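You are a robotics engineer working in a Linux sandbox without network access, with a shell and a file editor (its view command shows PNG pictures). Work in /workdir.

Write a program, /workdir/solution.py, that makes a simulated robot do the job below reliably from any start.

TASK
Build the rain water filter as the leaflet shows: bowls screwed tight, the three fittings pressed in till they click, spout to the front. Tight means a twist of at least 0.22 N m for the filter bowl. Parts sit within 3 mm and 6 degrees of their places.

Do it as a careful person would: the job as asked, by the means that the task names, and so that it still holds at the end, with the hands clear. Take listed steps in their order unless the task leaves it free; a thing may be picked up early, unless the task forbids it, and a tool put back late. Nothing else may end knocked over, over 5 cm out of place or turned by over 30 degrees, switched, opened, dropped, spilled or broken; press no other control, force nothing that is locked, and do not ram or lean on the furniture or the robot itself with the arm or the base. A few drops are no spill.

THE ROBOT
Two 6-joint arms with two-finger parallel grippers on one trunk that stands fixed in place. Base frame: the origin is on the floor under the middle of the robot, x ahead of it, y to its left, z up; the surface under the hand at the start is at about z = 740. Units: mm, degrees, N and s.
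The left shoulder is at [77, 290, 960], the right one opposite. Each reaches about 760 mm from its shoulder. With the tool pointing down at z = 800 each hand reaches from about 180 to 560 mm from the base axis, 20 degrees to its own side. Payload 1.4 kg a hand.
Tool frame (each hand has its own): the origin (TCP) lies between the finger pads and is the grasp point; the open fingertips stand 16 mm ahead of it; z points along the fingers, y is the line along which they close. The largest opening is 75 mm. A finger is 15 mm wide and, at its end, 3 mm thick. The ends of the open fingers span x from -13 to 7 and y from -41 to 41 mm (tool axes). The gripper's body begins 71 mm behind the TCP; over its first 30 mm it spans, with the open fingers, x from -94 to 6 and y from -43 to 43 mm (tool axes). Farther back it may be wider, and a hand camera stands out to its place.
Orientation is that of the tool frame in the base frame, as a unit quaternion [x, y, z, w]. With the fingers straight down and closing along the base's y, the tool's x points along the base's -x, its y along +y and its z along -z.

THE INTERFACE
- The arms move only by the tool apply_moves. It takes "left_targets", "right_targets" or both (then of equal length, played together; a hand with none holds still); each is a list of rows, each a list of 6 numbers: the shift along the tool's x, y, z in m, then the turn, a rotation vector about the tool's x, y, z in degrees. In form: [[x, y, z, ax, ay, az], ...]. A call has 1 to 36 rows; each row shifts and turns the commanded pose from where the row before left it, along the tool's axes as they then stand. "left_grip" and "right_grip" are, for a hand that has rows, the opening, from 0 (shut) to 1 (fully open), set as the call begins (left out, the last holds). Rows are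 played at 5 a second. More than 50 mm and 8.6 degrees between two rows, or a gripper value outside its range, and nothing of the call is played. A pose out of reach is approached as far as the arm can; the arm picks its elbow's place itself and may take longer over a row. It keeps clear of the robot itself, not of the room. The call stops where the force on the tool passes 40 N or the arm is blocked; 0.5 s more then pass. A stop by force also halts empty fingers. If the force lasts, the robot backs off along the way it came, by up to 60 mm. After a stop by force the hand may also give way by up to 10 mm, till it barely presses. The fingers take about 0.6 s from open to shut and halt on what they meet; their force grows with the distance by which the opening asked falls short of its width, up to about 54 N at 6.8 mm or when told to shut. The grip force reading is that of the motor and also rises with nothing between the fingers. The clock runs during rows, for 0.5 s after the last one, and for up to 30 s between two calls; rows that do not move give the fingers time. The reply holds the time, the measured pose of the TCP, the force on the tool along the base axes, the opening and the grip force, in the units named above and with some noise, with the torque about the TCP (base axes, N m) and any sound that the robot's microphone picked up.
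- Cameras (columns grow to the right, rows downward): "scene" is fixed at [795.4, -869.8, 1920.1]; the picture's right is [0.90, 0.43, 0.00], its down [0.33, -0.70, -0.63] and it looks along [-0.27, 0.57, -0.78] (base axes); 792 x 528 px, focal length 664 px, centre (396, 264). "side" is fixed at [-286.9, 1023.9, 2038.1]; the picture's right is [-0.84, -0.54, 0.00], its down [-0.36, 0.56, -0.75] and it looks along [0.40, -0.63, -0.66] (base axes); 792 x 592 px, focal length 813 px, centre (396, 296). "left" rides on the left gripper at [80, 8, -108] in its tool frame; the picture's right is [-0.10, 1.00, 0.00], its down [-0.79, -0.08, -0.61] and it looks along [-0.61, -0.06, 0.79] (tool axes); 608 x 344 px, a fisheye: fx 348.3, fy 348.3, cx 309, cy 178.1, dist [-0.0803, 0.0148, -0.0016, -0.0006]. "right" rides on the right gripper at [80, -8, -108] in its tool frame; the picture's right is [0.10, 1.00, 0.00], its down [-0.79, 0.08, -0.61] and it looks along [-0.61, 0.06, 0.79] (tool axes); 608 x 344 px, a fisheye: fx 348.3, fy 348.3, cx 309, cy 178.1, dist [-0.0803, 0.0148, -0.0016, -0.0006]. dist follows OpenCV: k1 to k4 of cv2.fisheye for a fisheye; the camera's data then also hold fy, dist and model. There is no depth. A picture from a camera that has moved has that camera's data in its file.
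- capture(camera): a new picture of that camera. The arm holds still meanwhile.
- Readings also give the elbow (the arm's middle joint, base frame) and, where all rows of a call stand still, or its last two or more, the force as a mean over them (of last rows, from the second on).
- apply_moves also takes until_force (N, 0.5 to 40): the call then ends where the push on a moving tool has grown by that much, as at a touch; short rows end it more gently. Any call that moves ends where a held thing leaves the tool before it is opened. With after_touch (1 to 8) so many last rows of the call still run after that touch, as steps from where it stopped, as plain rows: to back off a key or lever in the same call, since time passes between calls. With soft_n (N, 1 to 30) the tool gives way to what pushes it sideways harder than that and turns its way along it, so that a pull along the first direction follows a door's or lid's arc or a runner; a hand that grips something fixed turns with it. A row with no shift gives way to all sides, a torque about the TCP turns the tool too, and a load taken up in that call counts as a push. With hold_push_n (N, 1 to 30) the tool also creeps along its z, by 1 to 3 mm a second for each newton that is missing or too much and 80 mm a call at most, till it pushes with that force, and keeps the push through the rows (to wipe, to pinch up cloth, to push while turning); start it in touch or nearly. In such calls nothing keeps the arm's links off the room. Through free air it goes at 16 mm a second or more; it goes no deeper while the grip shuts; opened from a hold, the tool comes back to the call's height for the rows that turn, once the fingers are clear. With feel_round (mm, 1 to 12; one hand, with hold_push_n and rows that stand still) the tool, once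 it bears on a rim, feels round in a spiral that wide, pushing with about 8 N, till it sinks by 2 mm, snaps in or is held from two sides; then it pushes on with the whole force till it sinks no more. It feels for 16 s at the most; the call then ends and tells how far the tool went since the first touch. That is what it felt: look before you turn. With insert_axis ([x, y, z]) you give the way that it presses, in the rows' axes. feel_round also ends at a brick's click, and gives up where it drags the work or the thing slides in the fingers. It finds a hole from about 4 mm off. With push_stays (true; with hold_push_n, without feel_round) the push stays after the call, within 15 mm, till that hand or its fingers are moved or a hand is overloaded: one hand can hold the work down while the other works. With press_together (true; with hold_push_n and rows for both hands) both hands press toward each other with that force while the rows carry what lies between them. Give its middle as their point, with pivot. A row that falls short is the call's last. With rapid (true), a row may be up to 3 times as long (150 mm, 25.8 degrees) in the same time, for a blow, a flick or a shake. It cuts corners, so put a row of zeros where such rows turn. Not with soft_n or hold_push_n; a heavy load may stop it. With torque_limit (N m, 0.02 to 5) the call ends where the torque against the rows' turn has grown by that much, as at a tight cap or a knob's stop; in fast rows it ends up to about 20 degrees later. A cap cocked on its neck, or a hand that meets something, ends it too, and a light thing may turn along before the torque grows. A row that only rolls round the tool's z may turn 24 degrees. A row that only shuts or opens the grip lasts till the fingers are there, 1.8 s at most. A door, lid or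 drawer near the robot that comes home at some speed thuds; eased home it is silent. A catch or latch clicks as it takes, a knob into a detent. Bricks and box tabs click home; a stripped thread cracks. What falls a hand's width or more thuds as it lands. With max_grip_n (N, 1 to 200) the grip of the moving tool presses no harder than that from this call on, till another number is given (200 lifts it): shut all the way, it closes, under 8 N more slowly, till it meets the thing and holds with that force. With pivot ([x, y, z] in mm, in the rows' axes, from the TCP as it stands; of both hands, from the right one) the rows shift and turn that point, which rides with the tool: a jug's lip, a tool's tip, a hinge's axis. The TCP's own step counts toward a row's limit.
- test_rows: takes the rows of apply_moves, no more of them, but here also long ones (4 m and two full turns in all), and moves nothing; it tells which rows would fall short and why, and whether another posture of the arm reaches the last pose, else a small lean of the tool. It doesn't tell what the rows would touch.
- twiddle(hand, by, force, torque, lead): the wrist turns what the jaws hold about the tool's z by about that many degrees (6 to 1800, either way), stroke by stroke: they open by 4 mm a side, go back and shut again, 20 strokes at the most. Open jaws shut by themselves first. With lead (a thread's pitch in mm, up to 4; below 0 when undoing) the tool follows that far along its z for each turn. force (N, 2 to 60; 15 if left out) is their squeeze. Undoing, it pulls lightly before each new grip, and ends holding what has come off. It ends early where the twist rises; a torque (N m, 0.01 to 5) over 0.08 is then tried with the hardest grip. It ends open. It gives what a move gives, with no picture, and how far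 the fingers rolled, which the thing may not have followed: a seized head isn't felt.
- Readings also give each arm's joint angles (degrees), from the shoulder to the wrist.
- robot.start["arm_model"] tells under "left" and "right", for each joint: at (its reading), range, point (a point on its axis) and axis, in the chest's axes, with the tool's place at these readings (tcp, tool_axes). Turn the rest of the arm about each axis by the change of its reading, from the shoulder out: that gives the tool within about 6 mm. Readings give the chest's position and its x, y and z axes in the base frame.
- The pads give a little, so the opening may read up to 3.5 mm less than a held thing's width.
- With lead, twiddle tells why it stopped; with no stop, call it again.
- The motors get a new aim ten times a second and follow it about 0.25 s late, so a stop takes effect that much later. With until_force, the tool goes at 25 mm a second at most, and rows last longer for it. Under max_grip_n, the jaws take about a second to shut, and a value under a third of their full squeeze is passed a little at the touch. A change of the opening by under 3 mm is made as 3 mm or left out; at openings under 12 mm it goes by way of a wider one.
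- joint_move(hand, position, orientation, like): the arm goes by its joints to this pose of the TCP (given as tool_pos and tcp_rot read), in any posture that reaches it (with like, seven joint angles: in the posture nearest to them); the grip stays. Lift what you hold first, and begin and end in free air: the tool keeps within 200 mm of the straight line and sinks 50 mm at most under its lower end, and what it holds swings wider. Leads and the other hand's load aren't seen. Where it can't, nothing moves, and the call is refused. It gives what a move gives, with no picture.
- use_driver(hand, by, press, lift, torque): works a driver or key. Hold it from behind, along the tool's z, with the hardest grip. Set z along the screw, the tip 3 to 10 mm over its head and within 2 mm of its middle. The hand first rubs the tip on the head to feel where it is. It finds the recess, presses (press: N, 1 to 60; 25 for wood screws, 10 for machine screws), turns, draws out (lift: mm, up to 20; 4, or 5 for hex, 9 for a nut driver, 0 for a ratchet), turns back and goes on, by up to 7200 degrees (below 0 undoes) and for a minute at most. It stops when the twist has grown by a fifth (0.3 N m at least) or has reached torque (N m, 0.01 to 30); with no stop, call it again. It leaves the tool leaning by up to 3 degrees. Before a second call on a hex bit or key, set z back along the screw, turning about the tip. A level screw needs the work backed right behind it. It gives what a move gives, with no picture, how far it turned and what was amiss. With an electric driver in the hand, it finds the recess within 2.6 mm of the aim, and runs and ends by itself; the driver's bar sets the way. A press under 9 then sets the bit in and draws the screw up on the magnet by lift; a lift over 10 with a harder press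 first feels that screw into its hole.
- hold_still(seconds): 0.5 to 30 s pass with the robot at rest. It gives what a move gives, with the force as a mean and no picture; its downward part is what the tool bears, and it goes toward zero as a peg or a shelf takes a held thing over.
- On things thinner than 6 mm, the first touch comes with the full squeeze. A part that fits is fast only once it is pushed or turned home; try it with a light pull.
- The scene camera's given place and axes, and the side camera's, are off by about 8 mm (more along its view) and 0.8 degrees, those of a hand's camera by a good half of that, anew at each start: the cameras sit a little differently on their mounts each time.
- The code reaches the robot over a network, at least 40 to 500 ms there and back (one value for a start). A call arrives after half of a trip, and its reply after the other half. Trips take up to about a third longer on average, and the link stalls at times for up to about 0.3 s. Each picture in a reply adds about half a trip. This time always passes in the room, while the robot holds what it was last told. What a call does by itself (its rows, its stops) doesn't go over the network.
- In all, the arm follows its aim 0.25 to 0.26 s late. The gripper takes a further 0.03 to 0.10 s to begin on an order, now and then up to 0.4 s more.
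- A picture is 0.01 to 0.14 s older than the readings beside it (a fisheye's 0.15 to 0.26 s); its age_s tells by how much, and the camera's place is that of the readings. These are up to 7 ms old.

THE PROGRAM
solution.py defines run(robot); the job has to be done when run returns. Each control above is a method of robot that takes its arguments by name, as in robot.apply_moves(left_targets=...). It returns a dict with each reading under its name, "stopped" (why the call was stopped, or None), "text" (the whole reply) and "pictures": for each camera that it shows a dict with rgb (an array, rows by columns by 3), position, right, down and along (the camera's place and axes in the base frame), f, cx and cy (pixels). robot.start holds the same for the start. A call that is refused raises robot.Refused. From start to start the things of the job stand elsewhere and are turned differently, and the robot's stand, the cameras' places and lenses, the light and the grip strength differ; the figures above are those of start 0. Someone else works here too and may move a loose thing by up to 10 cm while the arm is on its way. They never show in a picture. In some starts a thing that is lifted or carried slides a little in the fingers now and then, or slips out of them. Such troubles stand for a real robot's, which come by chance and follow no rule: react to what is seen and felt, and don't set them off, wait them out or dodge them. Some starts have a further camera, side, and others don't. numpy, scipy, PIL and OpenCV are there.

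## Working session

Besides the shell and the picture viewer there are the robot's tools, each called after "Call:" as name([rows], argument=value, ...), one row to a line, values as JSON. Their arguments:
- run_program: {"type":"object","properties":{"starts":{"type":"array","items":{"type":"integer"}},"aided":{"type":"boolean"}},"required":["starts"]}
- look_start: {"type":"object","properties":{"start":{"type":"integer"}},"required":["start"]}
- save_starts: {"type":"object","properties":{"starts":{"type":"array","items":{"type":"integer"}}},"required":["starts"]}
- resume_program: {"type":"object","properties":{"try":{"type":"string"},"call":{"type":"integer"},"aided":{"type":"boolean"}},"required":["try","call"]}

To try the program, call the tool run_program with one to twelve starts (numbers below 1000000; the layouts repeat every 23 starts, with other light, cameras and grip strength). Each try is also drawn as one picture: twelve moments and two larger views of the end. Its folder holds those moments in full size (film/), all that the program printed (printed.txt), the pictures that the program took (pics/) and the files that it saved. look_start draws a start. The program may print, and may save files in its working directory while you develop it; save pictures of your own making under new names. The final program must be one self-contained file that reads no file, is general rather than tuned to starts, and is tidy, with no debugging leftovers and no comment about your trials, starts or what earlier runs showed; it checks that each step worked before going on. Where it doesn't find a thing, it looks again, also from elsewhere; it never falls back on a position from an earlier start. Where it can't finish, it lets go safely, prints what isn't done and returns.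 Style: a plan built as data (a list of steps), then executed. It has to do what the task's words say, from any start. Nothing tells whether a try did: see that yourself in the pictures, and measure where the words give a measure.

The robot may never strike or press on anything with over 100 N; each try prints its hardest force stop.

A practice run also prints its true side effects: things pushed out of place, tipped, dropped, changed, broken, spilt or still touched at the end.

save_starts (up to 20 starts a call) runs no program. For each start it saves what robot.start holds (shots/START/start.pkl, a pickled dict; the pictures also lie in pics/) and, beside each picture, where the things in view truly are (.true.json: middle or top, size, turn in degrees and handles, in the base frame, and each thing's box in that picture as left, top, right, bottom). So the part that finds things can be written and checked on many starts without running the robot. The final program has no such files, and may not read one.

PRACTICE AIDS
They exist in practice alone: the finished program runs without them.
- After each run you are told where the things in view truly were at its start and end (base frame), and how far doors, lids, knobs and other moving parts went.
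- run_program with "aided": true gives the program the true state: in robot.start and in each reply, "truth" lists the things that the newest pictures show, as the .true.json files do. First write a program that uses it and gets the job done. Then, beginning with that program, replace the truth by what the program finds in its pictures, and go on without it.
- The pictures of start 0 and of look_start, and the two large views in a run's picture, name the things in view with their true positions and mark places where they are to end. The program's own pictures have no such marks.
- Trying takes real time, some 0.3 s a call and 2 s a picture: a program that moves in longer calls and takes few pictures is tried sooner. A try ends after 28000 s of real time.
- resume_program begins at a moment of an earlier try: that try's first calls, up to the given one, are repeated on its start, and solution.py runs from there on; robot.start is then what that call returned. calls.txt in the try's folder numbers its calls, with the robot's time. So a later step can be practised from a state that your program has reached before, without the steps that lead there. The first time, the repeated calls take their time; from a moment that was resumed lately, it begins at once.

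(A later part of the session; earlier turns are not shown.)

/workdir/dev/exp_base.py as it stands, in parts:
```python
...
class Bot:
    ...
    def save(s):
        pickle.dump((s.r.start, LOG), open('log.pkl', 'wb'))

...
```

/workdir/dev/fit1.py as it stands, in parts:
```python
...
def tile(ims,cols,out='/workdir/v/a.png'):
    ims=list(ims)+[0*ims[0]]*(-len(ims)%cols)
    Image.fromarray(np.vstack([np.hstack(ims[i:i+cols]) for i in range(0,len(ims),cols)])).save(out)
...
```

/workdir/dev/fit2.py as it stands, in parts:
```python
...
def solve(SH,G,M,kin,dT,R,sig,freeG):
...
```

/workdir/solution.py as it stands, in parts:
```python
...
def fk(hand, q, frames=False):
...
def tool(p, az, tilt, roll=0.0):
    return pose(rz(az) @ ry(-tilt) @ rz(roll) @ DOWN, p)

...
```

```bash
cd /workdir; cat dev/fit2.py dev/err3.py dev/e2.py dev/data.py dev/truth.py dev/mont.py dev/zoom.py; python3 dev/truth.py 0 1
```

```text
from fit1 import *
import scipy.sparse as sp
def bary(S,P,K):
    A=np.zeros(len(P),int);B=A.copy();t=np.zeros(len(P));base=np.cumsum([0]+[len(s.points) for s in S])
    for k in set(K):
        i=np.nonzero(K==k)[0];s=S[k];a=s.points[s.edges[:,0]];d=s.points[s.edges[:,1]]-a
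        tt=np.clip(np.einsum('nek,ek->ne',P[i,None]-a,d)/(d*d).sum(1),0,1)
        e=np.linalg.norm(a+tt[...,None]*d-P[i,None],axis=2).argmin(1)
        A[i]=s.edges[e,0]+base[k];B[i]=s.edges[e,1]+base[k];t[i]=tt[np.arange(len(i)),e]
    return A,B,t
def verts(S): return np.vstack([s.points for s in S])
def ridge(sh,uv,n,R):
    s=np.arange(-R-7,R+7.01,.5)
    pts=uv[:,None]+s[None,:,None]*n[:,None]
    m=sample(sh.maps['red'],pts);bad=sample(sh.mask.astype('f4'),pts).max(1)>0
    sm=cv2.GaussianBlur(m,(0,0),3,sigmaY=.01)
    k=np.argmax(sm*(1-.5*(s/(R+7))**2),1)
    w=m*(abs(s[None]-s[k][:,None])<9)
    off=(w*s).sum(1)/(w.sum(1)+1e-6)
    return off,(sm.max(1)>.5)&~bad&(abs(off)<R+1)
def ring_obs(sh,c,R):
    a=np.radians(np.arange(0,360,8));e=np.c_[np.cos(a),np.sin(a),0*a];P=c+26.25*e;Ti=inv(sh.T)
    uv=sh.lens.project(apply(Ti,P));t=sh.lens.project(apply(Ti,P+np.c_[-e[:,1],e[:,0],0*a]*.1))-uv
    n=np.c_[t[:,1],-t[:,0]]/np.linalg.norm(t,axis=1)[:,None]
    off,ok=ridge(sh,uv,n,R);ok&=(uv>12).all(1)&(uv<(595,331)).all(1)
    return P[ok],n[ok],(uv+off[:,None]*n)[ok]
PLATE=box('',(-52,52),(-218,218),(0,2))
def gather(sh,S,M,truth,R,gamma):
    T=inv(sh.T)@M
    P,n,K,out=contour(sh.lens,S,T,[([PLATE],T)],spacing=4)
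    uv=sh.lens.project(apply(T,P));off=np.zeros(len(P));ok=np.zeros(len(P),bool)
    for k in set(K):
        if k>9: continue
        i=K==k;off[i],ok[i]=measure(sh,S[k].colour,uv[i],n[i],R if k==0 else min(R,10),gamma)
    ok&=~((K==0)&(P[:,2]<5))&~((K>0)&(K<4)&(out!='blue'))
    sh.o=(*bary(S,P[ok],K[ok]),n[ok],(uv+off[:,None]*n)[ok],K[ok])
    W=[];
    for j,t in enumerate(truth):
        c=np.array(t['centre'])
        if t['name']=='rubber seal':
            c[2]=758.6;w=ring_obs(sh,c,R)
        elif t['name'] in('carbon cartridge','resin cartridge'):
            col='black' if t['name'][0]=='c' else 'orange';Tc=inv(sh.T)@pose(None,(c[0],c[1],740))
            P,n,K,out=contour(sh.lens,[prism(col,18,0,82)],Tc,[(S,T)],spacing=4)
            if not len(P):continue
            uv=sh.lens.project(apply(Tc,P));off,ok=measure(sh,col,uv,n,min(R,12),gamma);ok&=P[:,2]>3
            w=(P[ok]+(c[0],c[1],740),n[ok],(uv+off[:,None]*n)[ok])
        else: continue
        W.append(w+(np.full(len(w[0]),j),))
    sh.w=[np.concatenate(x) for x in zip(*W)]
def mount0(h):
    s=SIDE[h];a=np.array([-.606,-.0625*s,.793]);r=np.array([-.1028*s,1,0]);a/=np.linalg.norm(a);r-=a*(a@r);r/=np.linalg.norm(r)
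    return pose(np.array([r,np.cross(a,r),a]).T,(80,8*s,-108))
def resid(sh,T,V,M,dT):
    A,B,t,n,uv,K=sh.o;P=apply(M,V[A]*(1-t[:,None])+V[B]*t[:,None])
    P=np.vstack([P,sh.w[0]+dT[sh.w[3]]]);n=np.vstack([n,sh.w[1]]);uv=np.vstack([uv,sh.w[2]])
    return np.sum((sh.lens.project(apply(inv(T),P))-uv)*n,1)
def solve(SH,G,M,kin,dT,R,sig,freeG):
    # params: G, M(3), kin(2x12), dT, per image 6
    nG=len(G);nT=len(dT);N=nG+3+24+2*nT+6*len(SH)
    V0=verts(manifold(G));dV=[(verts(manifold(G+np.eye(nG)[i]*.01))-V0)/.01 for i in range(nG)]
    dG=np.zeros(nG)
    def cam(s,k,x): return fk(s.hand,s.q+k[:6])@mount0(s.hand)@twist(k[6:])@twist(x)
    for it in range(3):
        H=np.zeros((N,N));g=np.zeros(N);V=V0+np.tensordot(dG,dV,1);Mm=pose(rz(M[2]),(M[0],M[1],740));allr=[]
        for i,s in enumerate(SH):
            hi=int(s.hand=='right');k=kin[hi];T=cam(s,k,s.x);r=resid(s,T,V,Mm,dT);cols=[];J=[]
            Jc=np.array([(resid(s,T@twist(np.eye(6)[j]*.01),V,Mm,dT)-r)/.01 for j in range(6)]).T
            for j in range(nG): cols.append(j);J.append((resid(s,T,V+dV[j]*.01,Mm,dT)-r)/.01)
            for j in range(3): m=M+np.eye(3)[j]*.01;cols.append(nG+j);J.append((resid(s,T,V,pose(rz(m[2]),(m[0],m[1],740)),dT)-r)/.01)
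            for j in range(12):
                d=inv(T)@cam(s,k+np.eye(12)[j]*.01,s.x);cols.append(nG+3+12*hi+j);J.append(Jc@np.r_[d[:3,3],rotvec(d[:3,:3])]/.01)
            for a in range(2):
                e=(resid(s,T,V,Mm,dT+np.eye(3)[a]*.01)-r)/.01;idx=np.r_[np.full(len(s.o[0]),-1),s.w[3]]
                for j in set(s.w[3]): cols.append(nG+27+2*j+a);J.append(e*(idx==j))
            for j in range(6): cols.append(nG+27+2*nT+6*i+j);J.append(Jc[:,j])
            J=np.array(J).T;c=max(R/4,.5);w=1/(1+(r/c)**2)/c**2/4
            H[np.ix_(cols,cols)]+=J.T@(J*w[:,None]);g[cols]+=J.T@(w*r);allr.append(r);s.r=r;s.H=Jc.T@(Jc*w[:,None])
        x=np.r_[G+dG-G0,0,0,M[2],kin.ravel(),dT[:,:2].ravel(),np.concatenate([s.x for s in SH])]
        sg=np.r_[np.where(np.arange(nG)==4,.01,freeG),1e3,1e3,1,np.tile([3]*6+[6]*3+[2]*3,2),np.full(2*nT,.3),np.tile(sig,len(SH))]
        d=-np.linalg.solve(H+np.diag(sg**-2.),g+x/sg**2)
        dG+=d[:nG];M=M+d[nG:nG+3];kin=kin+d[nG+3:nG+27].reshape(2,12);dT=dT.copy();dT[:,:2]+=d[nG+27:nG+27+2*nT].reshape(-1,2)
        for i,s in enumerate(SH): s.x=s.x+d[nG+27+2*nT+6*i:][:6];s.T=cam(s,kin[int(s.hand=='right')],s.x)
    r=np.concatenate(allr);print('R',R,'med',np.median(abs(r)).round(3),len(r),'M',M)
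    return G+dG,M,kin,dT
if __name__=='__main__':
    run=sys.argv[1];M=np.array([float(sys.argv[2]),float(sys.argv[3]),0]);gamma=float(sys.argv[4])
    st,SH=shots(run,'right');SH+=shots(run,'left')[1];truth=st['truth']
    G=G0.copy();kin=np.zeros((2,12));dT=np.zeros((len(truth),3))
    for s in SH: s.x=np.zeros(6);coarse(s,manifold(G),pose(None,(M[0],M[1],740)))
    for R,sig,fg in((25,(2,2,2,1,1,1),.1),(20,(2,2,2,1,1,1),.5),(15,(3,3,3,1,1,1),2),(12,(3,3,3,1,1,1),5),(10,(3,3,3,1,1,1),5),(8,(3,3,3,1,1,1),5),(5,(5,5,5,2,2,2),5),(3,(5,5,5,2,2,2),5),(2,(5,5,5,2,2,2),5)):
        S=manifold(G)
        for s in SH: gather(s,S,pose(rz(M[2]),(M[0],M[1],740)),truth,R,gamma)
        G,M,kin,dT=solve(SH,G,M,kin,dT,R,sig,fg)
    print({n:round(float(g),2) for n,g in zip(names,G)});print(kin);print('per image std',np.std([s.x for s in SH],0))
    pickle.dump((G,M,[(s.hand,s.q,s.qc,s.T,s.H,np.median(abs(s.r))) for s in SH]),open(f'/workdir/dev/fit_{run}.pkl','wb'))
    if 0:tile([draw(s,[(manifold(G),pose(rz(M[2]),(M[0],M[1],740)))]) for s in SH[::10]],3)
from err1 import *
def models(name,h,q,qc,x):
    k=6;dq=np.zeros(6);dr=np.zeros(6);sh=np.zeros(3);tb=np.zeros(3);tr=np.zeros(3)
    if 'off' in name: dq=dq+x[k:k+6];k+=6
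    if 'sep' in name: dr=x[k:k+6];k+=6
    if 'shift' in name: sh=x[k:k+3]*3;k+=3
    if 'tiltb' in name: tb=np.r_[x[k:k+2],0];k+=2
    if 'rotb' in name: tr=x[k:k+3];k+=3
    if 'grav' in name: dq=dq+np.r_[0,x[k:k+4],0]*grav(h,q)*.3;k+=4
    if 'lag' in name: dq=dq+x[k:k+6]*np.clip((qc-q)/.3,-1,1)*.1;k+=6
    if 'lin' in name: dq=dq+x[k:k+6]*(q-[0,40,80,50,90,0])/100;k+=6
    T=fk(h,q+dq)
    if 'sep' in name: T[:3,:3]=fk(h,q+dq+dr)[:3,:3]
    T[:3,:3]=twist(np.r_[0,0,0,tr])[:3,:3]@T[:3,:3]
    c=pose(None,(450,0,800));T=c@twist(np.r_[sh,tb])@inv(c)@T
    return T@mount0(h)@twist(x[:6]*[2,2,2,.3,.3,.3]),k
def run(names,show=()):
  for name in names:
    line=[];print(name)
    for run in ('005_start2','005_start13','005_start14'):
        O=pickle.load(open(f'poses_{run}.pkl','rb'))
        for h in SIDE:
            D=[o for o in O if o[0]==h]
            n=models(name,h,D[0][1],D[0][2],np.zeros(99))[1]
            Ls=[np.linalg.cholesky(np.linalg.inv(np.linalg.inv(o[4])+np.diag([.2,.2,.2,.03,.03,.03])**2)).T for o in D]
            f=lambda x:np.concatenate([L@vec(inv(o[3])@models(name,h,o[1],o[2],x)[0]) for o,L in zip(D,Ls)])
            x=np.zeros(n)
            for it in range(3):
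                r=f(x);J=np.array([(f(x+np.eye(n)[j]*.01)-r)/.01 for j in range(n)]).T;d=np.zeros(n)
                for k in range(6):
                    e=(r+J@d).reshape(-1,6);w=np.repeat(1/(1+(e**2).mean(1)/4),6) if it or k else np.ones(len(r))
                    d=-np.linalg.solve(J.T@(J*w[:,None])+np.eye(n)*.25,J.T@(w*r)+x*.25)
                x=x+d
            r=f(x).reshape(-1,6)
            B=pose(None,(0,0,135))
            e=np.array([vec(inv(o[3]@B)@models(name,h,o[1],o[2],x)[0]@B) for o in D])
            line.append('%.1f %.1f/%.2f'%(np.median((r**2).mean(1)),np.median(np.linalg.norm(e[:,:3],axis=1)),np.median(np.linalg.norm(e[:,3:],axis=1))))
            if name in show:print('   ',np.round(x,1))
    print('   ',' | '.join(line))
if __name__=='__main__':
    run(['off shift','off shift lag','off shift tiltb lag','off shift rotb lag','off shift sep lag','off shift grav lag','off shift lin lag','off shift tiltb grav lag','off shift rotb grav lag','off shift tiltb lin lag'],['off shift tiltb grav lag','off shift rotb lag'])

def run(robot):
    b = Bot(robot)
    rng = np.random.default_rng(5)
    p = robot.start['pictures']
    best = None
    for c in ('scene', 'side'):
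        if c not in p: continue
        q = p[c]
        hsv = cv2.cvtColor(q['rgb'], cv2.COLOR_RGB2HSV)
        m = ((hsv[..., 0] > 95) & (hsv[..., 0] < 125) & (hsv[..., 1] > 130) & (hsv[..., 2] > 50)).astype(np.uint8)
        n, l, stt, _ = cv2.connectedComponentsWithStats(m)
        v, u = np.nonzero(l == 1 + np.argmax(stt[1:, 4]))
        d = q['right'] * ((u - q['cx']) / q['f'])[:, None] + q['down'] * ((v - q['cy']) / q['f'])[:, None] + q['along']
        X = q['position'] + d * ((765 - q['position'][2]) / d[:, 2])[:, None]
        (cx, cy), ab, ang = cv2.minAreaRect(X[:, :2].astype(np.float32))
        if best is None or abs(max(ab) - 440) < best[0]: best = (abs(max(ab) - 440), cx, cy)
    M = np.array([best[1], best[2], 770.]); print(M)
    try:
        for h, o in (('right', 'left'), ('left', 'right')):
            b.jmove(o, radial(o, (300, 450 * SIDE[o], 1000), 10))
            k = 0
            while k < 30:
                T = view(h, M + [rng.uniform(-30, 30), rng.uniform(-200, 200), 0], rng.uniform(-80, 80), rng.uniform(15, 70), rng.uniform(200, 380))
                T = T @ pose(rot((-0.61, 0, 0.79), rng.uniform(-15, 15)))
                if margin(ik(h, T)) < 4 or T[2, 3] < 865 or (T @ [95, 0, -108, 1])[2] < 880 or T[0, 3] > M[0] + 50 or (T @ [-90, 0, -100, 1])[0] > M[0] + 90 or T[1, 3] * SIDE[h] < -120: continue
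                q0, q1 = ik(h, b.cmd[h]), ik(h, T)
                if min(min(fk(h, q0 + (q1 - q0) * t)[2, 3], (fk(h, q0 + (q1 - q0) * t) @ [95, 0, -108, 1])[2] - 15) for t in np.linspace(0, 1, 10)) < 863: continue
                k += 1
                b.jmove(h, T)
                b.play(h, [T], show=False)
                b.snap(h)
                if k % 15 == 0: b.snap('scene')
    finally:
        b.save()
from kin import *
import pickle
np.set_printoptions(precision=2,suppress=True,linewidth=170)
def load(run):
    return pickle.load(open(f'/workdir/runs/{run}/log.pkl','rb'))
def qof(rep,h): return np.delete(rep[h+'_joint angles'],2)
def jac(h,q):
    T,P,A=fk(h,q,True)
    return np.vstack([np.cross(A,T[:3,3]-P).T/1000,A.T])
import json,glob,sys
def truth(s):
    out=[]
    for f in glob.glob(f'/workdir/shots/{s}/pics/*.true.json'):
        for t in json.load(open(f))['things']:
            if not any(o['name']==t['name'] and o.get('centre')==t.get('centre') for o in out):
                out.append(t)
    return sorted(out,key=lambda t:t['name'])
if __name__=='__main__':
    for s in range(int(sys.argv[1]),int(sys.argv[2])):
        print('start',s, [f.split('_')[-1][:-4] for f in glob.glob(f'/workdir/shots/{s}/pics/*.png')])
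        for t in truth(s):
            print('  ',t['name'],t['centre'],t['size'],t['yaw'],t['tilt'],t['foot_top_z'], {k:v for k,v in t.items() if k not in('name','centre','size','yaw','tilt','foot_top_z','box')} or '')
import sys,glob
from PIL import Image, ImageDraw
def mont(files,out,cols=3,scale=1.0):
    ims=[Image.open(f).convert('RGB') for f in files]
    ims=[i.resize((int(i.width*scale),int(i.height*scale)),Image.LANCZOS) for i in ims]
    w=max(i.width for i in ims);h=max(i.height for i in ims)
    W=Image.new('RGB',(w*cols,h*((len(ims)+cols-1)//cols)))
    for k,(i,f) in enumerate(zip(ims,files)):
        ImageDraw.Draw(i).text((3,3),f.split('/')[-1],fill=(255,255,0))
        W.paste(i,((k%cols)*w,(k//cols)*h))
    W.save(out)
if __name__=='__main__':
    mont(sys.argv[3:],'/workdir/v/a.png',int(sys.argv[1]),float(sys.argv[2]))
import sys
from PIL import Image, ImageDraw
# zoom.py cols size file:cx,cy,half ...
cols=int(sys.argv[1]);S=int(sys.argv[2]);ims=[]
for a in sys.argv[3:]:
    f,b=a.split(':');cx,cy,h=map(int,b.split(','))
    im=Image.open(f).convert('RGB').crop((cx-h,cy-h,cx+h,cy+h)).resize((S,S),Image.BICUBIC)
    if 'right' in f.split('/')[-1] or 'left' in f.split('/')[-1]: im=im.rotate(180)
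    ims.append(im)
W=Image.new('RGB',(S*cols,S*((len(ims)+cols-1)//cols)))
for k,i in enumerate(ims):W.paste(i,((k%cols)*S,(k//cols)*S))
W.save('/workdir/v/a.png')
start 0 ['scene', 'left', 'right', 'side']
   carbon cartridge [361.0, 315.0, 781.0] [36.0, 36.0, 82.0] 136.0 0 [740.0, 822.0] 
   filter bowl [601.0, -443.0, 789.0] [58.0, 58.0, 99.0] -98.0 0 [740.0, 839.0] 
   filter bowl [482.0, -536.0, 789.0] [58.0, 58.0, 99.0] -75.0 0 [740.0, 839.0] 
   filter bowl [404.0, -423.0, 768.0] [58.0, 58.0, 99.0] 73.0 91 [739.0, 798.0] 
   fittings holder [282.0, -307.0, 751.0] [190.0, 50.0, 22.0] -69.0 0 [740.0, 762.0] 
   hose tail [416.0, -16.0, 750.0] [20.0, 20.0, 48.0] -96.0 90 [740.0, 760.0] 
   outlet spout [302.0, -389.0, 775.0] [21.0, 63.0, 52.0] -9.0 4 [747.0, 803.0] 
   pleated cartridge [530.0, 156.0, 781.0] [36.0, 36.0, 82.0] 78.0 0 [740.0, 822.0] 
   pressure gauge [592.0, -252.0, 760.0] [36.0, 36.0, 40.0] 150.0 0 [740.0, 780.0] 
   resin cartridge [436.0, 246.0, 781.0] [36.0, 36.0, 82.0] 62.0 0 [740.0, 822.0] 
   rubber seal [299.0, 64.0, 759.0] [58.0, 58.0, 6.0] -92.0 0 [756.0, 761.0] 
   rubber seal [296.0, -26.0, 759.0] [58.0, 58.0, 6.0] -92.0 0 [756.0, 761.0] 
   rubber seal [294.0, -116.0, 759.0] [58.0, 58.0, 6.0] -92.0 0 [756.0, 761.0] 
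   seal rest [296.0, -26.0, 748.0] [270.0, 70.0, 16.0] -92.0 0 [740.0, 756.0] 
```

View /workdir/start0/pics/000_scene.png

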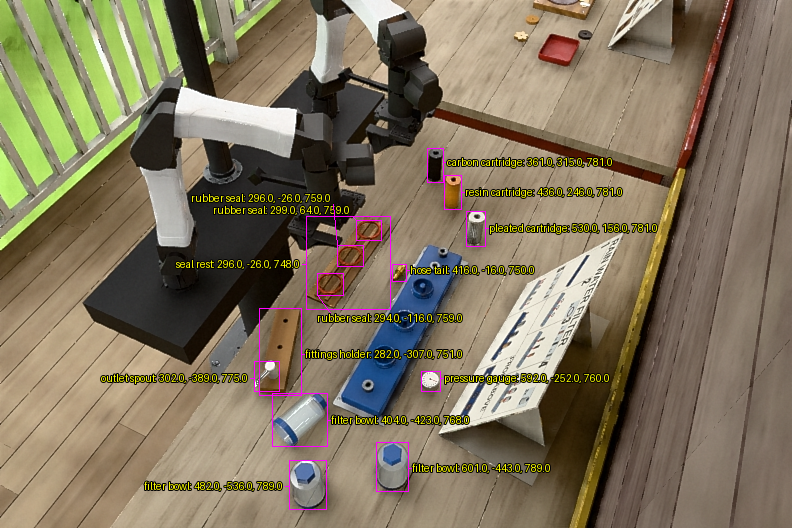

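View /workdir/start0/pics/000_left.png

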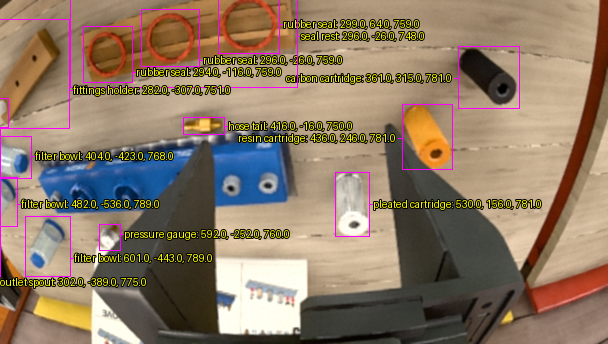

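```bash
cd /workdir; ls runs/004_start0/pics/*.png | xargs -n1 basename | tr '\n' ' '; python3 - <<'E'
import glob
from PIL import Image, ImageDraw
fs=sorted(glob.glob('/workdir/runs/004_start0/pics/*_left.png')+glob.glob('/workdir/runs/004_start0/pics/*_right.png'))[2:14]
W=Image.new('RGB',(608*3,344*4))
for k,f in enumerate(fs):
    i=Image.open(f).convert('RGB').rotate(180);ImageDraw.Draw(i).text((3,330),f.split('/')[-1],fill=(255,255,0));W.paste(i,((k%3)*608,(k//3)*344))
W.save('/workdir/v/a.png')
E
```

```text
000_left.png 000_right.png 000_scene.png 000_side.png 007_right.png 009_right.png 012_right.png 014_right.png 016_right.png 019_right.png 021_right.png 024_right.png 026_right.png 028_right.png 031_right.png 033_right.png 036_right.png 037_scene.png 038_side.png 
```

View /workdir/v/a.png

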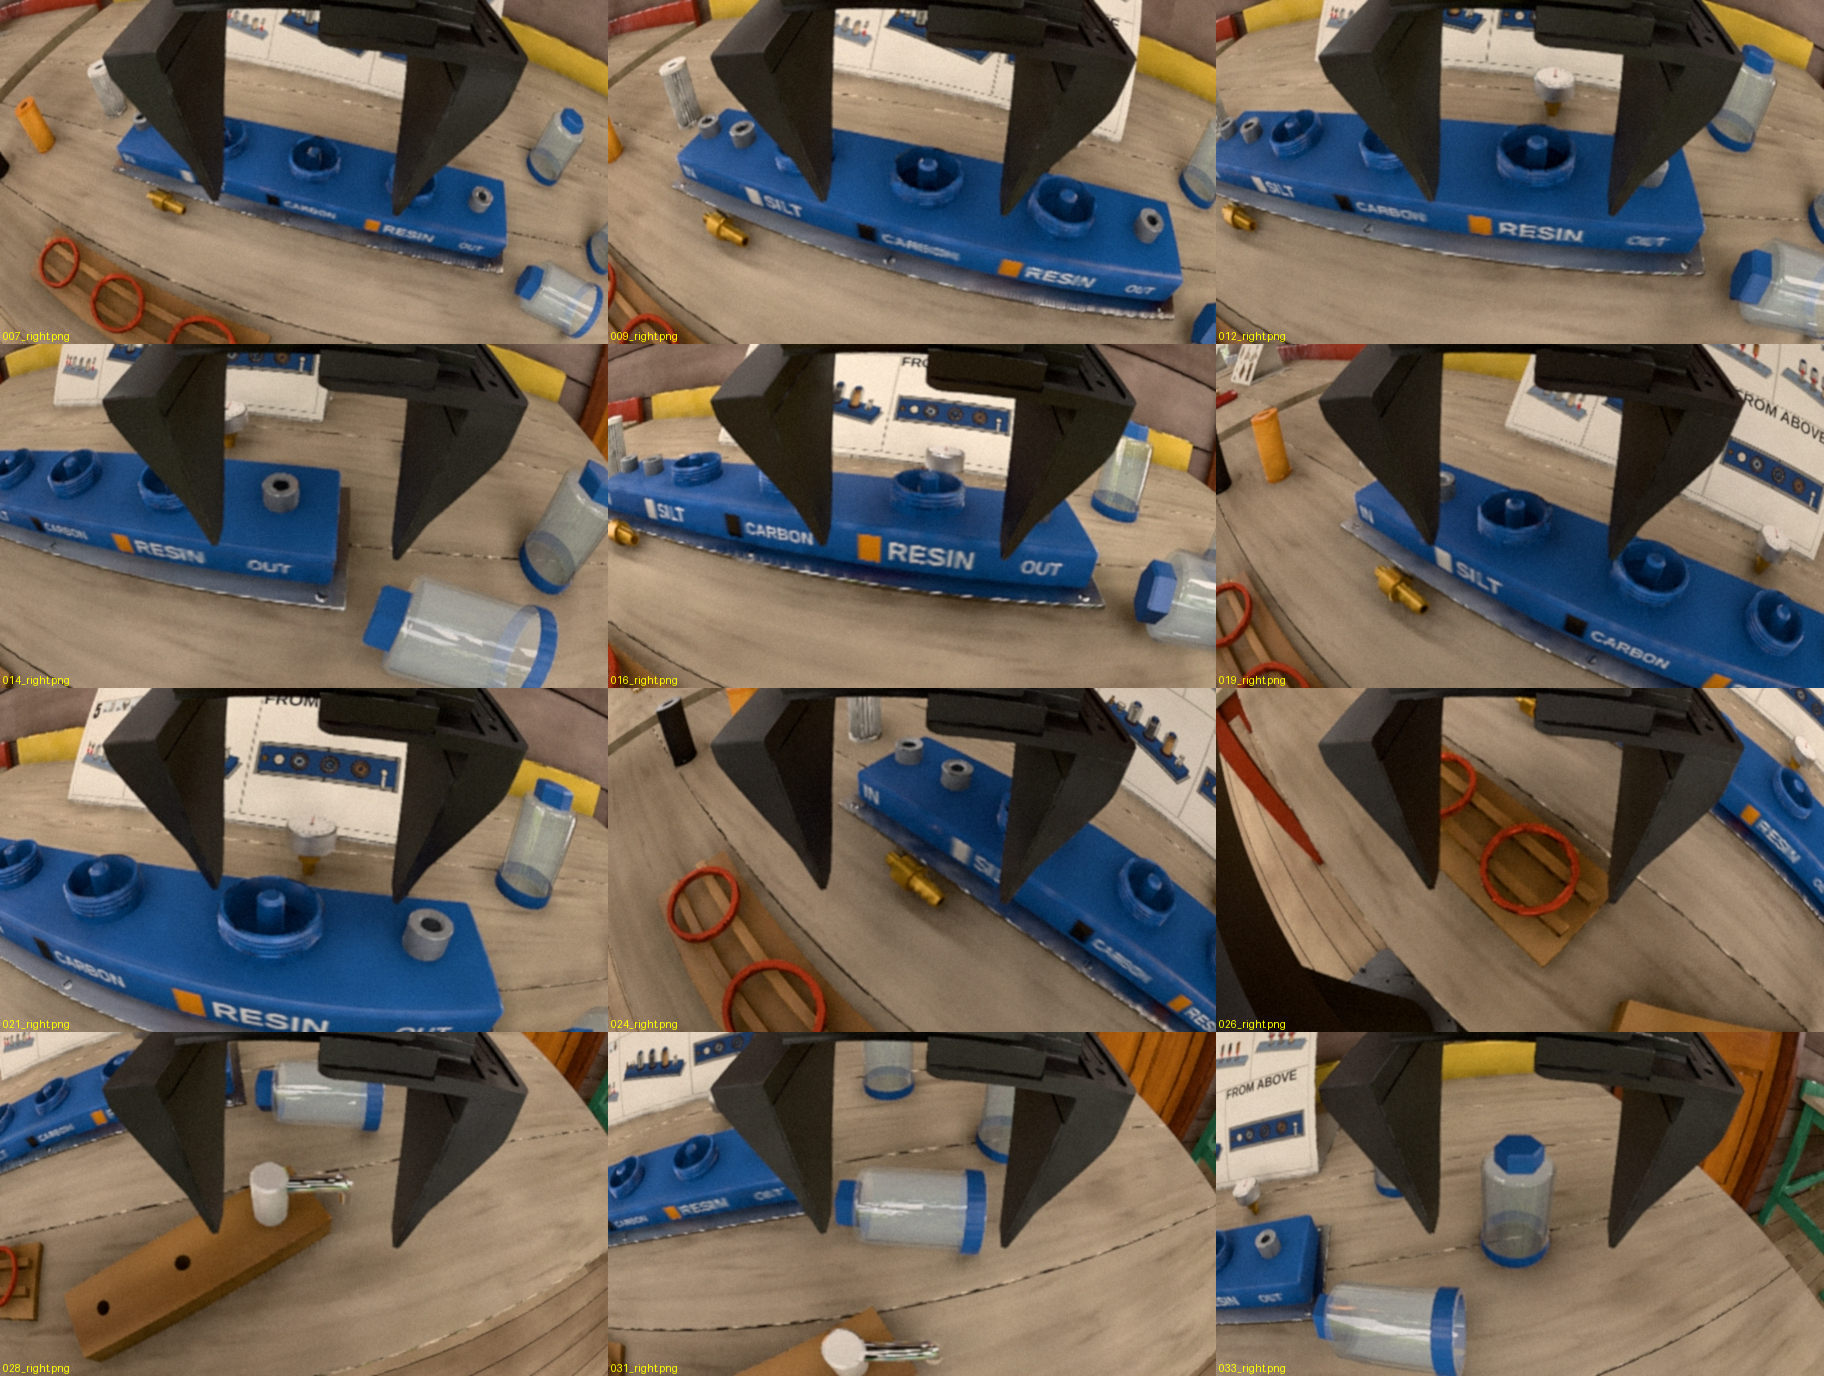

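```bash
mkdir -p /workdir/src && cd /workdir && cat > src/a_geometry.py <<'E'
"""Builds the rain water filter: seals, cartridges, bowls, then the three fittings.

Lengths are in mm and angles in degrees. A pose is a 4 x 4 matrix; most helpers also take stacks of them.
"""
import math
from dataclasses import dataclass, field

import cv2
import numpy as np
from scipy.spatial import ConvexHull
from scipy.spatial.transform import Rotation

TABLE = 740.0
UP = np.array([0.0, 0.0, 1.0])


class Trouble(Exception):
    """A step did not work out; it may be tried again."""


# ---------------------------------------------------------------- geometry

def norm(v):
    return np.linalg.norm(v, axis=-1)


def unit(v):
    return np.asarray(v, float) / (norm(v)[..., None] + 1e-12)


def wrap(angle):
    return (angle + 180) % 360 - 180


def shift(x, y=None, z=None):
    p = np.asarray(x, float) if y is None else np.stack(np.broadcast_arrays(x, y, z), -1)
    T = np.tile(np.eye(4), p.shape[:-1] + (1, 1))
    T[..., :3, 3] = p
    return T


def turn(axis, angle):
    a = np.radians(angle)
    i, j = (axis + 1) % 3, (axis + 2) % 3
    T = np.tile(np.eye(4), a.shape + (1, 1))
    T[..., i, i] = T[..., j, j] = np.cos(a)
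    T[..., j, i] = np.sin(a)
    T[..., i, j] = -np.sin(a)
    return T


def rx(angle):
    return turn(0, angle)


def ry(angle):
    return turn(1, angle)


def rz(angle):
    return turn(2, angle)


def inv(T):
    out = np.array(T, float)
    out[..., :3, :3] = np.swapaxes(T[..., :3, :3], -1, -2)
    out[..., :3, 3] = -np.einsum('...ij,...j->...i', out[..., :3, :3], T[..., :3, 3])
    return out


def apply(T, points):
    points = np.asarray(points, float)
    if points.ndim == 1:
        return T[..., :3, :3] @ points + T[..., :3, 3]
    return points @ np.swapaxes(T[..., :3, :3], -1, -2) + T[..., None, :3, 3]


def twist(x):
    """The pose for a shift and a rotation vector."""
    T = np.eye(4)
    T[:3, :3] = cv2.Rodrigues(np.radians(np.asarray(x[3:6], float)))[0]
    T[:3, 3] = x[:3]
    return T


def untwist(T):
    return np.r_[T[:3, 3], Rotation.from_matrix(T[:3, :3]).as_rotvec(degrees=True)]


def blend(A, B, share):
    return A @ twist(untwist(inv(A) @ B) * share)


def angle_between(a, b):
    return np.degrees(np.arccos(np.clip(np.sum(unit(a) * unit(b), -1), -1, 1)))


def heading(v):
    return np.degrees(np.arctan2(v[..., 1], v[..., 0]))


def frame(origin, z, x=(1.0, 0.0, 0.0)):
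    """The pose at origin with this z axis and its x axis as near to x as can be."""
    z = unit(z)
    y = np.cross(z, x)
    y = unit(y if norm(y) > 1e-6 else np.cross(z, (0.0, 0.6, 0.8)))
    T = shift(origin)
    T[:3, :3] = np.c_[np.cross(y, z), y, z]
    return T


def grid(*axes):
    return [a.ravel() for a in np.meshgrid(*axes, indexing='ij')]


# ---------------------------------------------------------------- kinematics

SIDE = {'left': 1.0, 'right': -1.0}
Q_LOW = np.array([-148.0, -88, 2, -88, 2, -118])
Q_HIGH = np.array([173.0, 118, 175, 88, 178, 118])
DOWN = ry(180.0)
WRIST = np.array([-44.0, 0.0, -166.3])


def links(hand, q):
    """The frames of the six joints and of the tool."""
    s = SIDE[hand]
    q = np.moveaxis(np.asarray(q, float), -1, 0)
    out = [shift(60, 300 * s, 960) @ rz(-s * q[0])]
    for move in (shift(20, 0, 0) @ ry(q[1]), shift(0, 0, 264) @ ry(q[2] - 90), shift(245, 0, 60) @ ry(q[3] - 90),
                 shift(0, 0, -74) @ rx(s * (q[4] - 90)), rz(s * q[5]), shift(WRIST) @ DOWN):
        out.append(out[-1] @ move)
    return out


def forward(hand, q):
    return links(hand, q)[-1]


def jacobian(hand, q):
    """The tool's shift (mm) and turn (rad) in the base axes for a radian of each joint."""
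    s, L = SIDE[hand], np.array(links(hand, q))
    axes = L[np.arange(6), :3, [2, 1, 1, 1, 0, 2]] * np.array([-s, 1, 1, 1, s, s])[:, None]
    return np.vstack([np.cross(axes, L[6, :3, 3] - L[:6, :3, 3]).T, axes.T])


def inverse(hand, T):
    """The joint angles for tool poses; not a number where they are out of reach."""
    s = SIDE[hand]
    w = apply(T, WRIST) - (60, 300 * s, 960)
    swing = heading(w)
    M = rz(-swing) @ T @ DOWN
    pitch = np.arctan2(M[..., 0, 2], M[..., 2, 2])
    r = norm(w[..., :2]) - 20 + 74 * np.sin(pitch)
    z = w[..., 2] + 74 * np.cos(pitch)
    upper, fore = 264.0, math.hypot(245, 60)
    c = (r * r + z * z - upper ** 2 - fore ** 2) / (2 * upper * fore)
    bend = np.arccos(np.where(np.abs(c) <= 1, c, np.nan))
    shoulder = np.degrees(np.arctan2(r, z) - np.arctan2(fore * np.sin(bend), upper + fore * np.cos(bend)))
    elbow = np.degrees(bend + math.atan2(60, 245))
    return np.stack([-s * swing, shoulder, elbow, wrap(np.degrees(pitch) + 180 - shoulder - elbow),
                     90 - s * np.degrees(np.arcsin(np.clip(M[..., 1, 2], -1, 1))),
                     s * np.degrees(np.arctan2(M[..., 1, 0], M[..., 1, 1]))], -1)


def leeway(q):
    """How far a posture is from a joint's end or the stretched elbow."""
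    room = np.minimum(np.minimum(q - Q_LOW, Q_HIGH - q).min(-1), (q[..., 2] - 25) / 2)
    return np.nan_to_num(room, nan=-99.0)


def tool_pose(point, azimuth, tilt):
    """Fingers closing level, pointing down and by tilt towards the azimuth."""
    return shift(point) @ rz(azimuth) @ ry(-np.asarray(tilt, float)) @ DOWN
E
cat > dev/x_base.py <<'E'

import pickle, time
_out = open('out.txt', 'w')
_print = print
def print(*a): _print(*a, file=_out, flush=True)
np.set_printoptions(precision=2, suppress=True, linewidth=190)
E
cat > dev/e4.py <<'E'
LOG=[]
class A:
    def __init__(s,robot,h):
        s.r=robot;s.h=h;s.take(robot.start);s.cmd=s.q.copy()
    def take(s,rep):
        s.last=rep;q=np.delete(rep[s.h+'_joint angles'],2);J=jacobian(s.h,q)[:3]*math.pi/180
        s.q=q+J.T@np.linalg.solve(J@J.T+np.eye(3)*1.0,rep[s.h+'_tool_pos']-forward(s.h,q)[:3,3])
    def play(s,qs,tag='',grip=None,**kw):
        Ts=forward(s.h,np.array([s.cmd]+list(qs)))
        rows=[untwist(inv(a)@b)*[.001,.001,.001,1,1,1] for a,b in zip(Ts,Ts[1:])]
        a={s.h+'_targets':[r.tolist() for r in rows]}
        if grip is not None:a[s.h+'_grip']=grip
        q0=s.q;s.take(s.r.apply_moves(**a,**kw));s.cmd=np.array(qs[-1])
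        LOG.append((tag,s.h,q0,s.q,s.cmd,{k:v for k,v in s.last.items() if k!='truth'},len(qs)))
        if s.last['stopped']:print('STOP',s.last['stopped'])
    def go(s,q,tag='',still=0,**kw):
        d=untwist(inv(forward(s.h,s.cmd))@forward(s.h,q))
        n=int(max(norm(d[:3])/25,norm(d[3:])/5,np.abs(q-s.cmd).max()/5))+1
        s.play([s.cmd+(q-s.cmd)*k/n for k in range(1,n+1)]+[q]*still,tag,**kw)
def radial(h,p,tilt,daz=0): return tool_pose(p,heading(np.array(p)-(60,300*SIDE[h],0))+daz,tilt)
def run(robot):
    rng=np.random.default_rng(1)
    try:
        for h in ('right','left'):
            a=A(robot,h);s=SIDE[h]
            for k in range(4):
                while 1:
                    T=radial(h,(rng.uniform(350,540),s*rng.uniform(100,400),rng.uniform(920,960)),rng.uniform(0,50),rng.uniform(-30,30));q=inverse(h,T)
                    if leeway(q)>10:break
                a.go(q+4,'goto');a.go(q,'goto')
                for j in range(3): a.play([a.cmd]*(1,3,8)[j],'wait')
                for i,d in enumerate([.3]*12+[-.3]*14): a.play([a.cmd+d*np.array([.5,1,1,.7,.7,.7])],'stair')
            a.go(inverse(h,radial(h,(300,450*s,1000),10)),'park')
        a=A(robot,'right');a.cmd=[l for l in LOG if l[1]=='right'][-1][4];a.take(LOG[-1][5]);h='right'
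        for p,tilt,daz in (((490,-235),25,0),((490,-145),45,10),((490,-145),35,-30)):
            a.go(inverse(h,radial(h,p+(880,),tilt,daz)),'goto',grip=0.)
            a.go(inverse(h,radial(h,p+(815,),tilt,daz)),'goto')
            z=815
            while z>700 and a.last[h+'_contact_force'][2]<24 and not a.last['stopped']:
                z-=4;a.play([inverse(h,radial(h,p+(z,),tilt,daz))]*2,'press')
                if (815-z)%12==0: LOG.append(('snap',robot.capture(camera=h)['pictures'][h]))
            while z<815:
                z+=6;a.play([inverse(h,radial(h,p+(z,),tilt,daz))]*2,'ease')
            a.go(inverse(h,radial(h,p+(880,),tilt,daz)),'goto')
    finally:
        pickle.dump(LOG,open('log.pkl','wb'))
E
cat src/a_geometry.py dev/x_base.py dev/e4.py > solution.py
python3 - <<'E'
import sys;sys.path[:0]=['/workdir/src','/workdir/dev']
import a_geometry as g, kin, numpy as np
q=np.random.uniform([-40,0,40,0,50,-80],[60,60,120,80,130,80],(5,6))
for h in g.SIDE:
    T=g.forward(h,q);print(abs(T-[kin.fk(h,a) for a in q]).max(),abs(g.inverse(h,T)-q).max(),abs(g.inverse(h,T[0])-q[0]).max())
print(abs(g.tool_pose((1,2,3),20,30)-kin.tool((1,2,3),20,30)).max())
E
```

```text
1.1102230246251565e-16 8.526512829121202e-14 8.526512829121202e-14
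1.1102230246251565e-16 8.526512829121202e-14 8.526512829121202e-14
1.1102230246251565e-16
```

Call:
run_program(starts=[13])

```text
start 13: the program ran to its end; ended at 390 s after 357 calls; force stops 0; side effects: none; picture: runs/007_start13/film.png
truly, at the start (base frame, mm): rubber seal middle [292.0, 122.0, 759.0], turned -87.0 degrees; pleated cartridge middle [538.0, 212.0, 781.0], turned 41.0 degrees; rubber seal middle [297.0, 32.0, 759.0], turned -87.0 degrees; carbon cartridge middle [630.0, 287.0, 781.0], turned 23.0 degrees; rubber seal middle [302.0, -58.0, 759.0], turned -87.0 degrees; resin cartridge middle [435.0, 291.0, 781.0], turned 178.0 degrees; filter bowl middle [544.0, -361.0, 789.0], turned -78.0 degrees; filter bowl middle [518.0, -472.0, 789.0], turned -86.0 degrees; filter bowl middle [439.0, -372.0, 789.0], turned -80.0 degrees; hose tail middle [371.0, -49.0, 750.0], turned 73.0 degrees; pressure gauge middle [561.0, -573.0, 760.0], turned -165.0 degrees; outlet spout middle [310.0, -301.0, 775.0], turned -28.0 degrees; seal rest middle [297.0, 32.0, 748.0], turned -87.0 degrees; fittings holder middle [317.0, -217.0, 751.0], turned -88.0 degrees
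truly, at the end (base frame, mm): rubber seal middle [292.0, 122.0, 759.0], turned -87.0 degrees; pleated cartridge middle [538.0, 212.0, 781.0], turned 41.0 degrees; rubber seal middle [297.0, 32.0, 759.0], turned -87.0 degrees; carbon cartridge middle [630.0, 287.0, 781.0], turned 23.0 degrees; rubber seal middle [302.0, -58.0, 759.0], turned -87.0 degrees; resin cartridge middle [435.0, 291.0, 781.0], turned 178.0 degrees; filter bowl middle [544.0, -361.0, 789.0], turned -78.0 degrees; filter bowl middle [518.0, -472.0, 789.0], turned -86.0 degrees; filter bowl middle [439.0, -372.0, 789.0], turned -80.0 degrees; hose tail middle [371.0, -49.0, 750.0], turned 73.0 degrees; pressure gauge middle [561.0, -573.0, 760.0], turned -165.0 degrees; outlet spout middle [310.0, -301.0, 775.0], turned -28.0 degrees; fittings holder middle [317.0, -217.0, 751.0], turned -88.0 degrees; leaflet middle [712.0, -153.0, 873.0], turned -92.0 degrees; seal rest middle [297.0, 32.0, 748.0], turned -87.0 degrees
```

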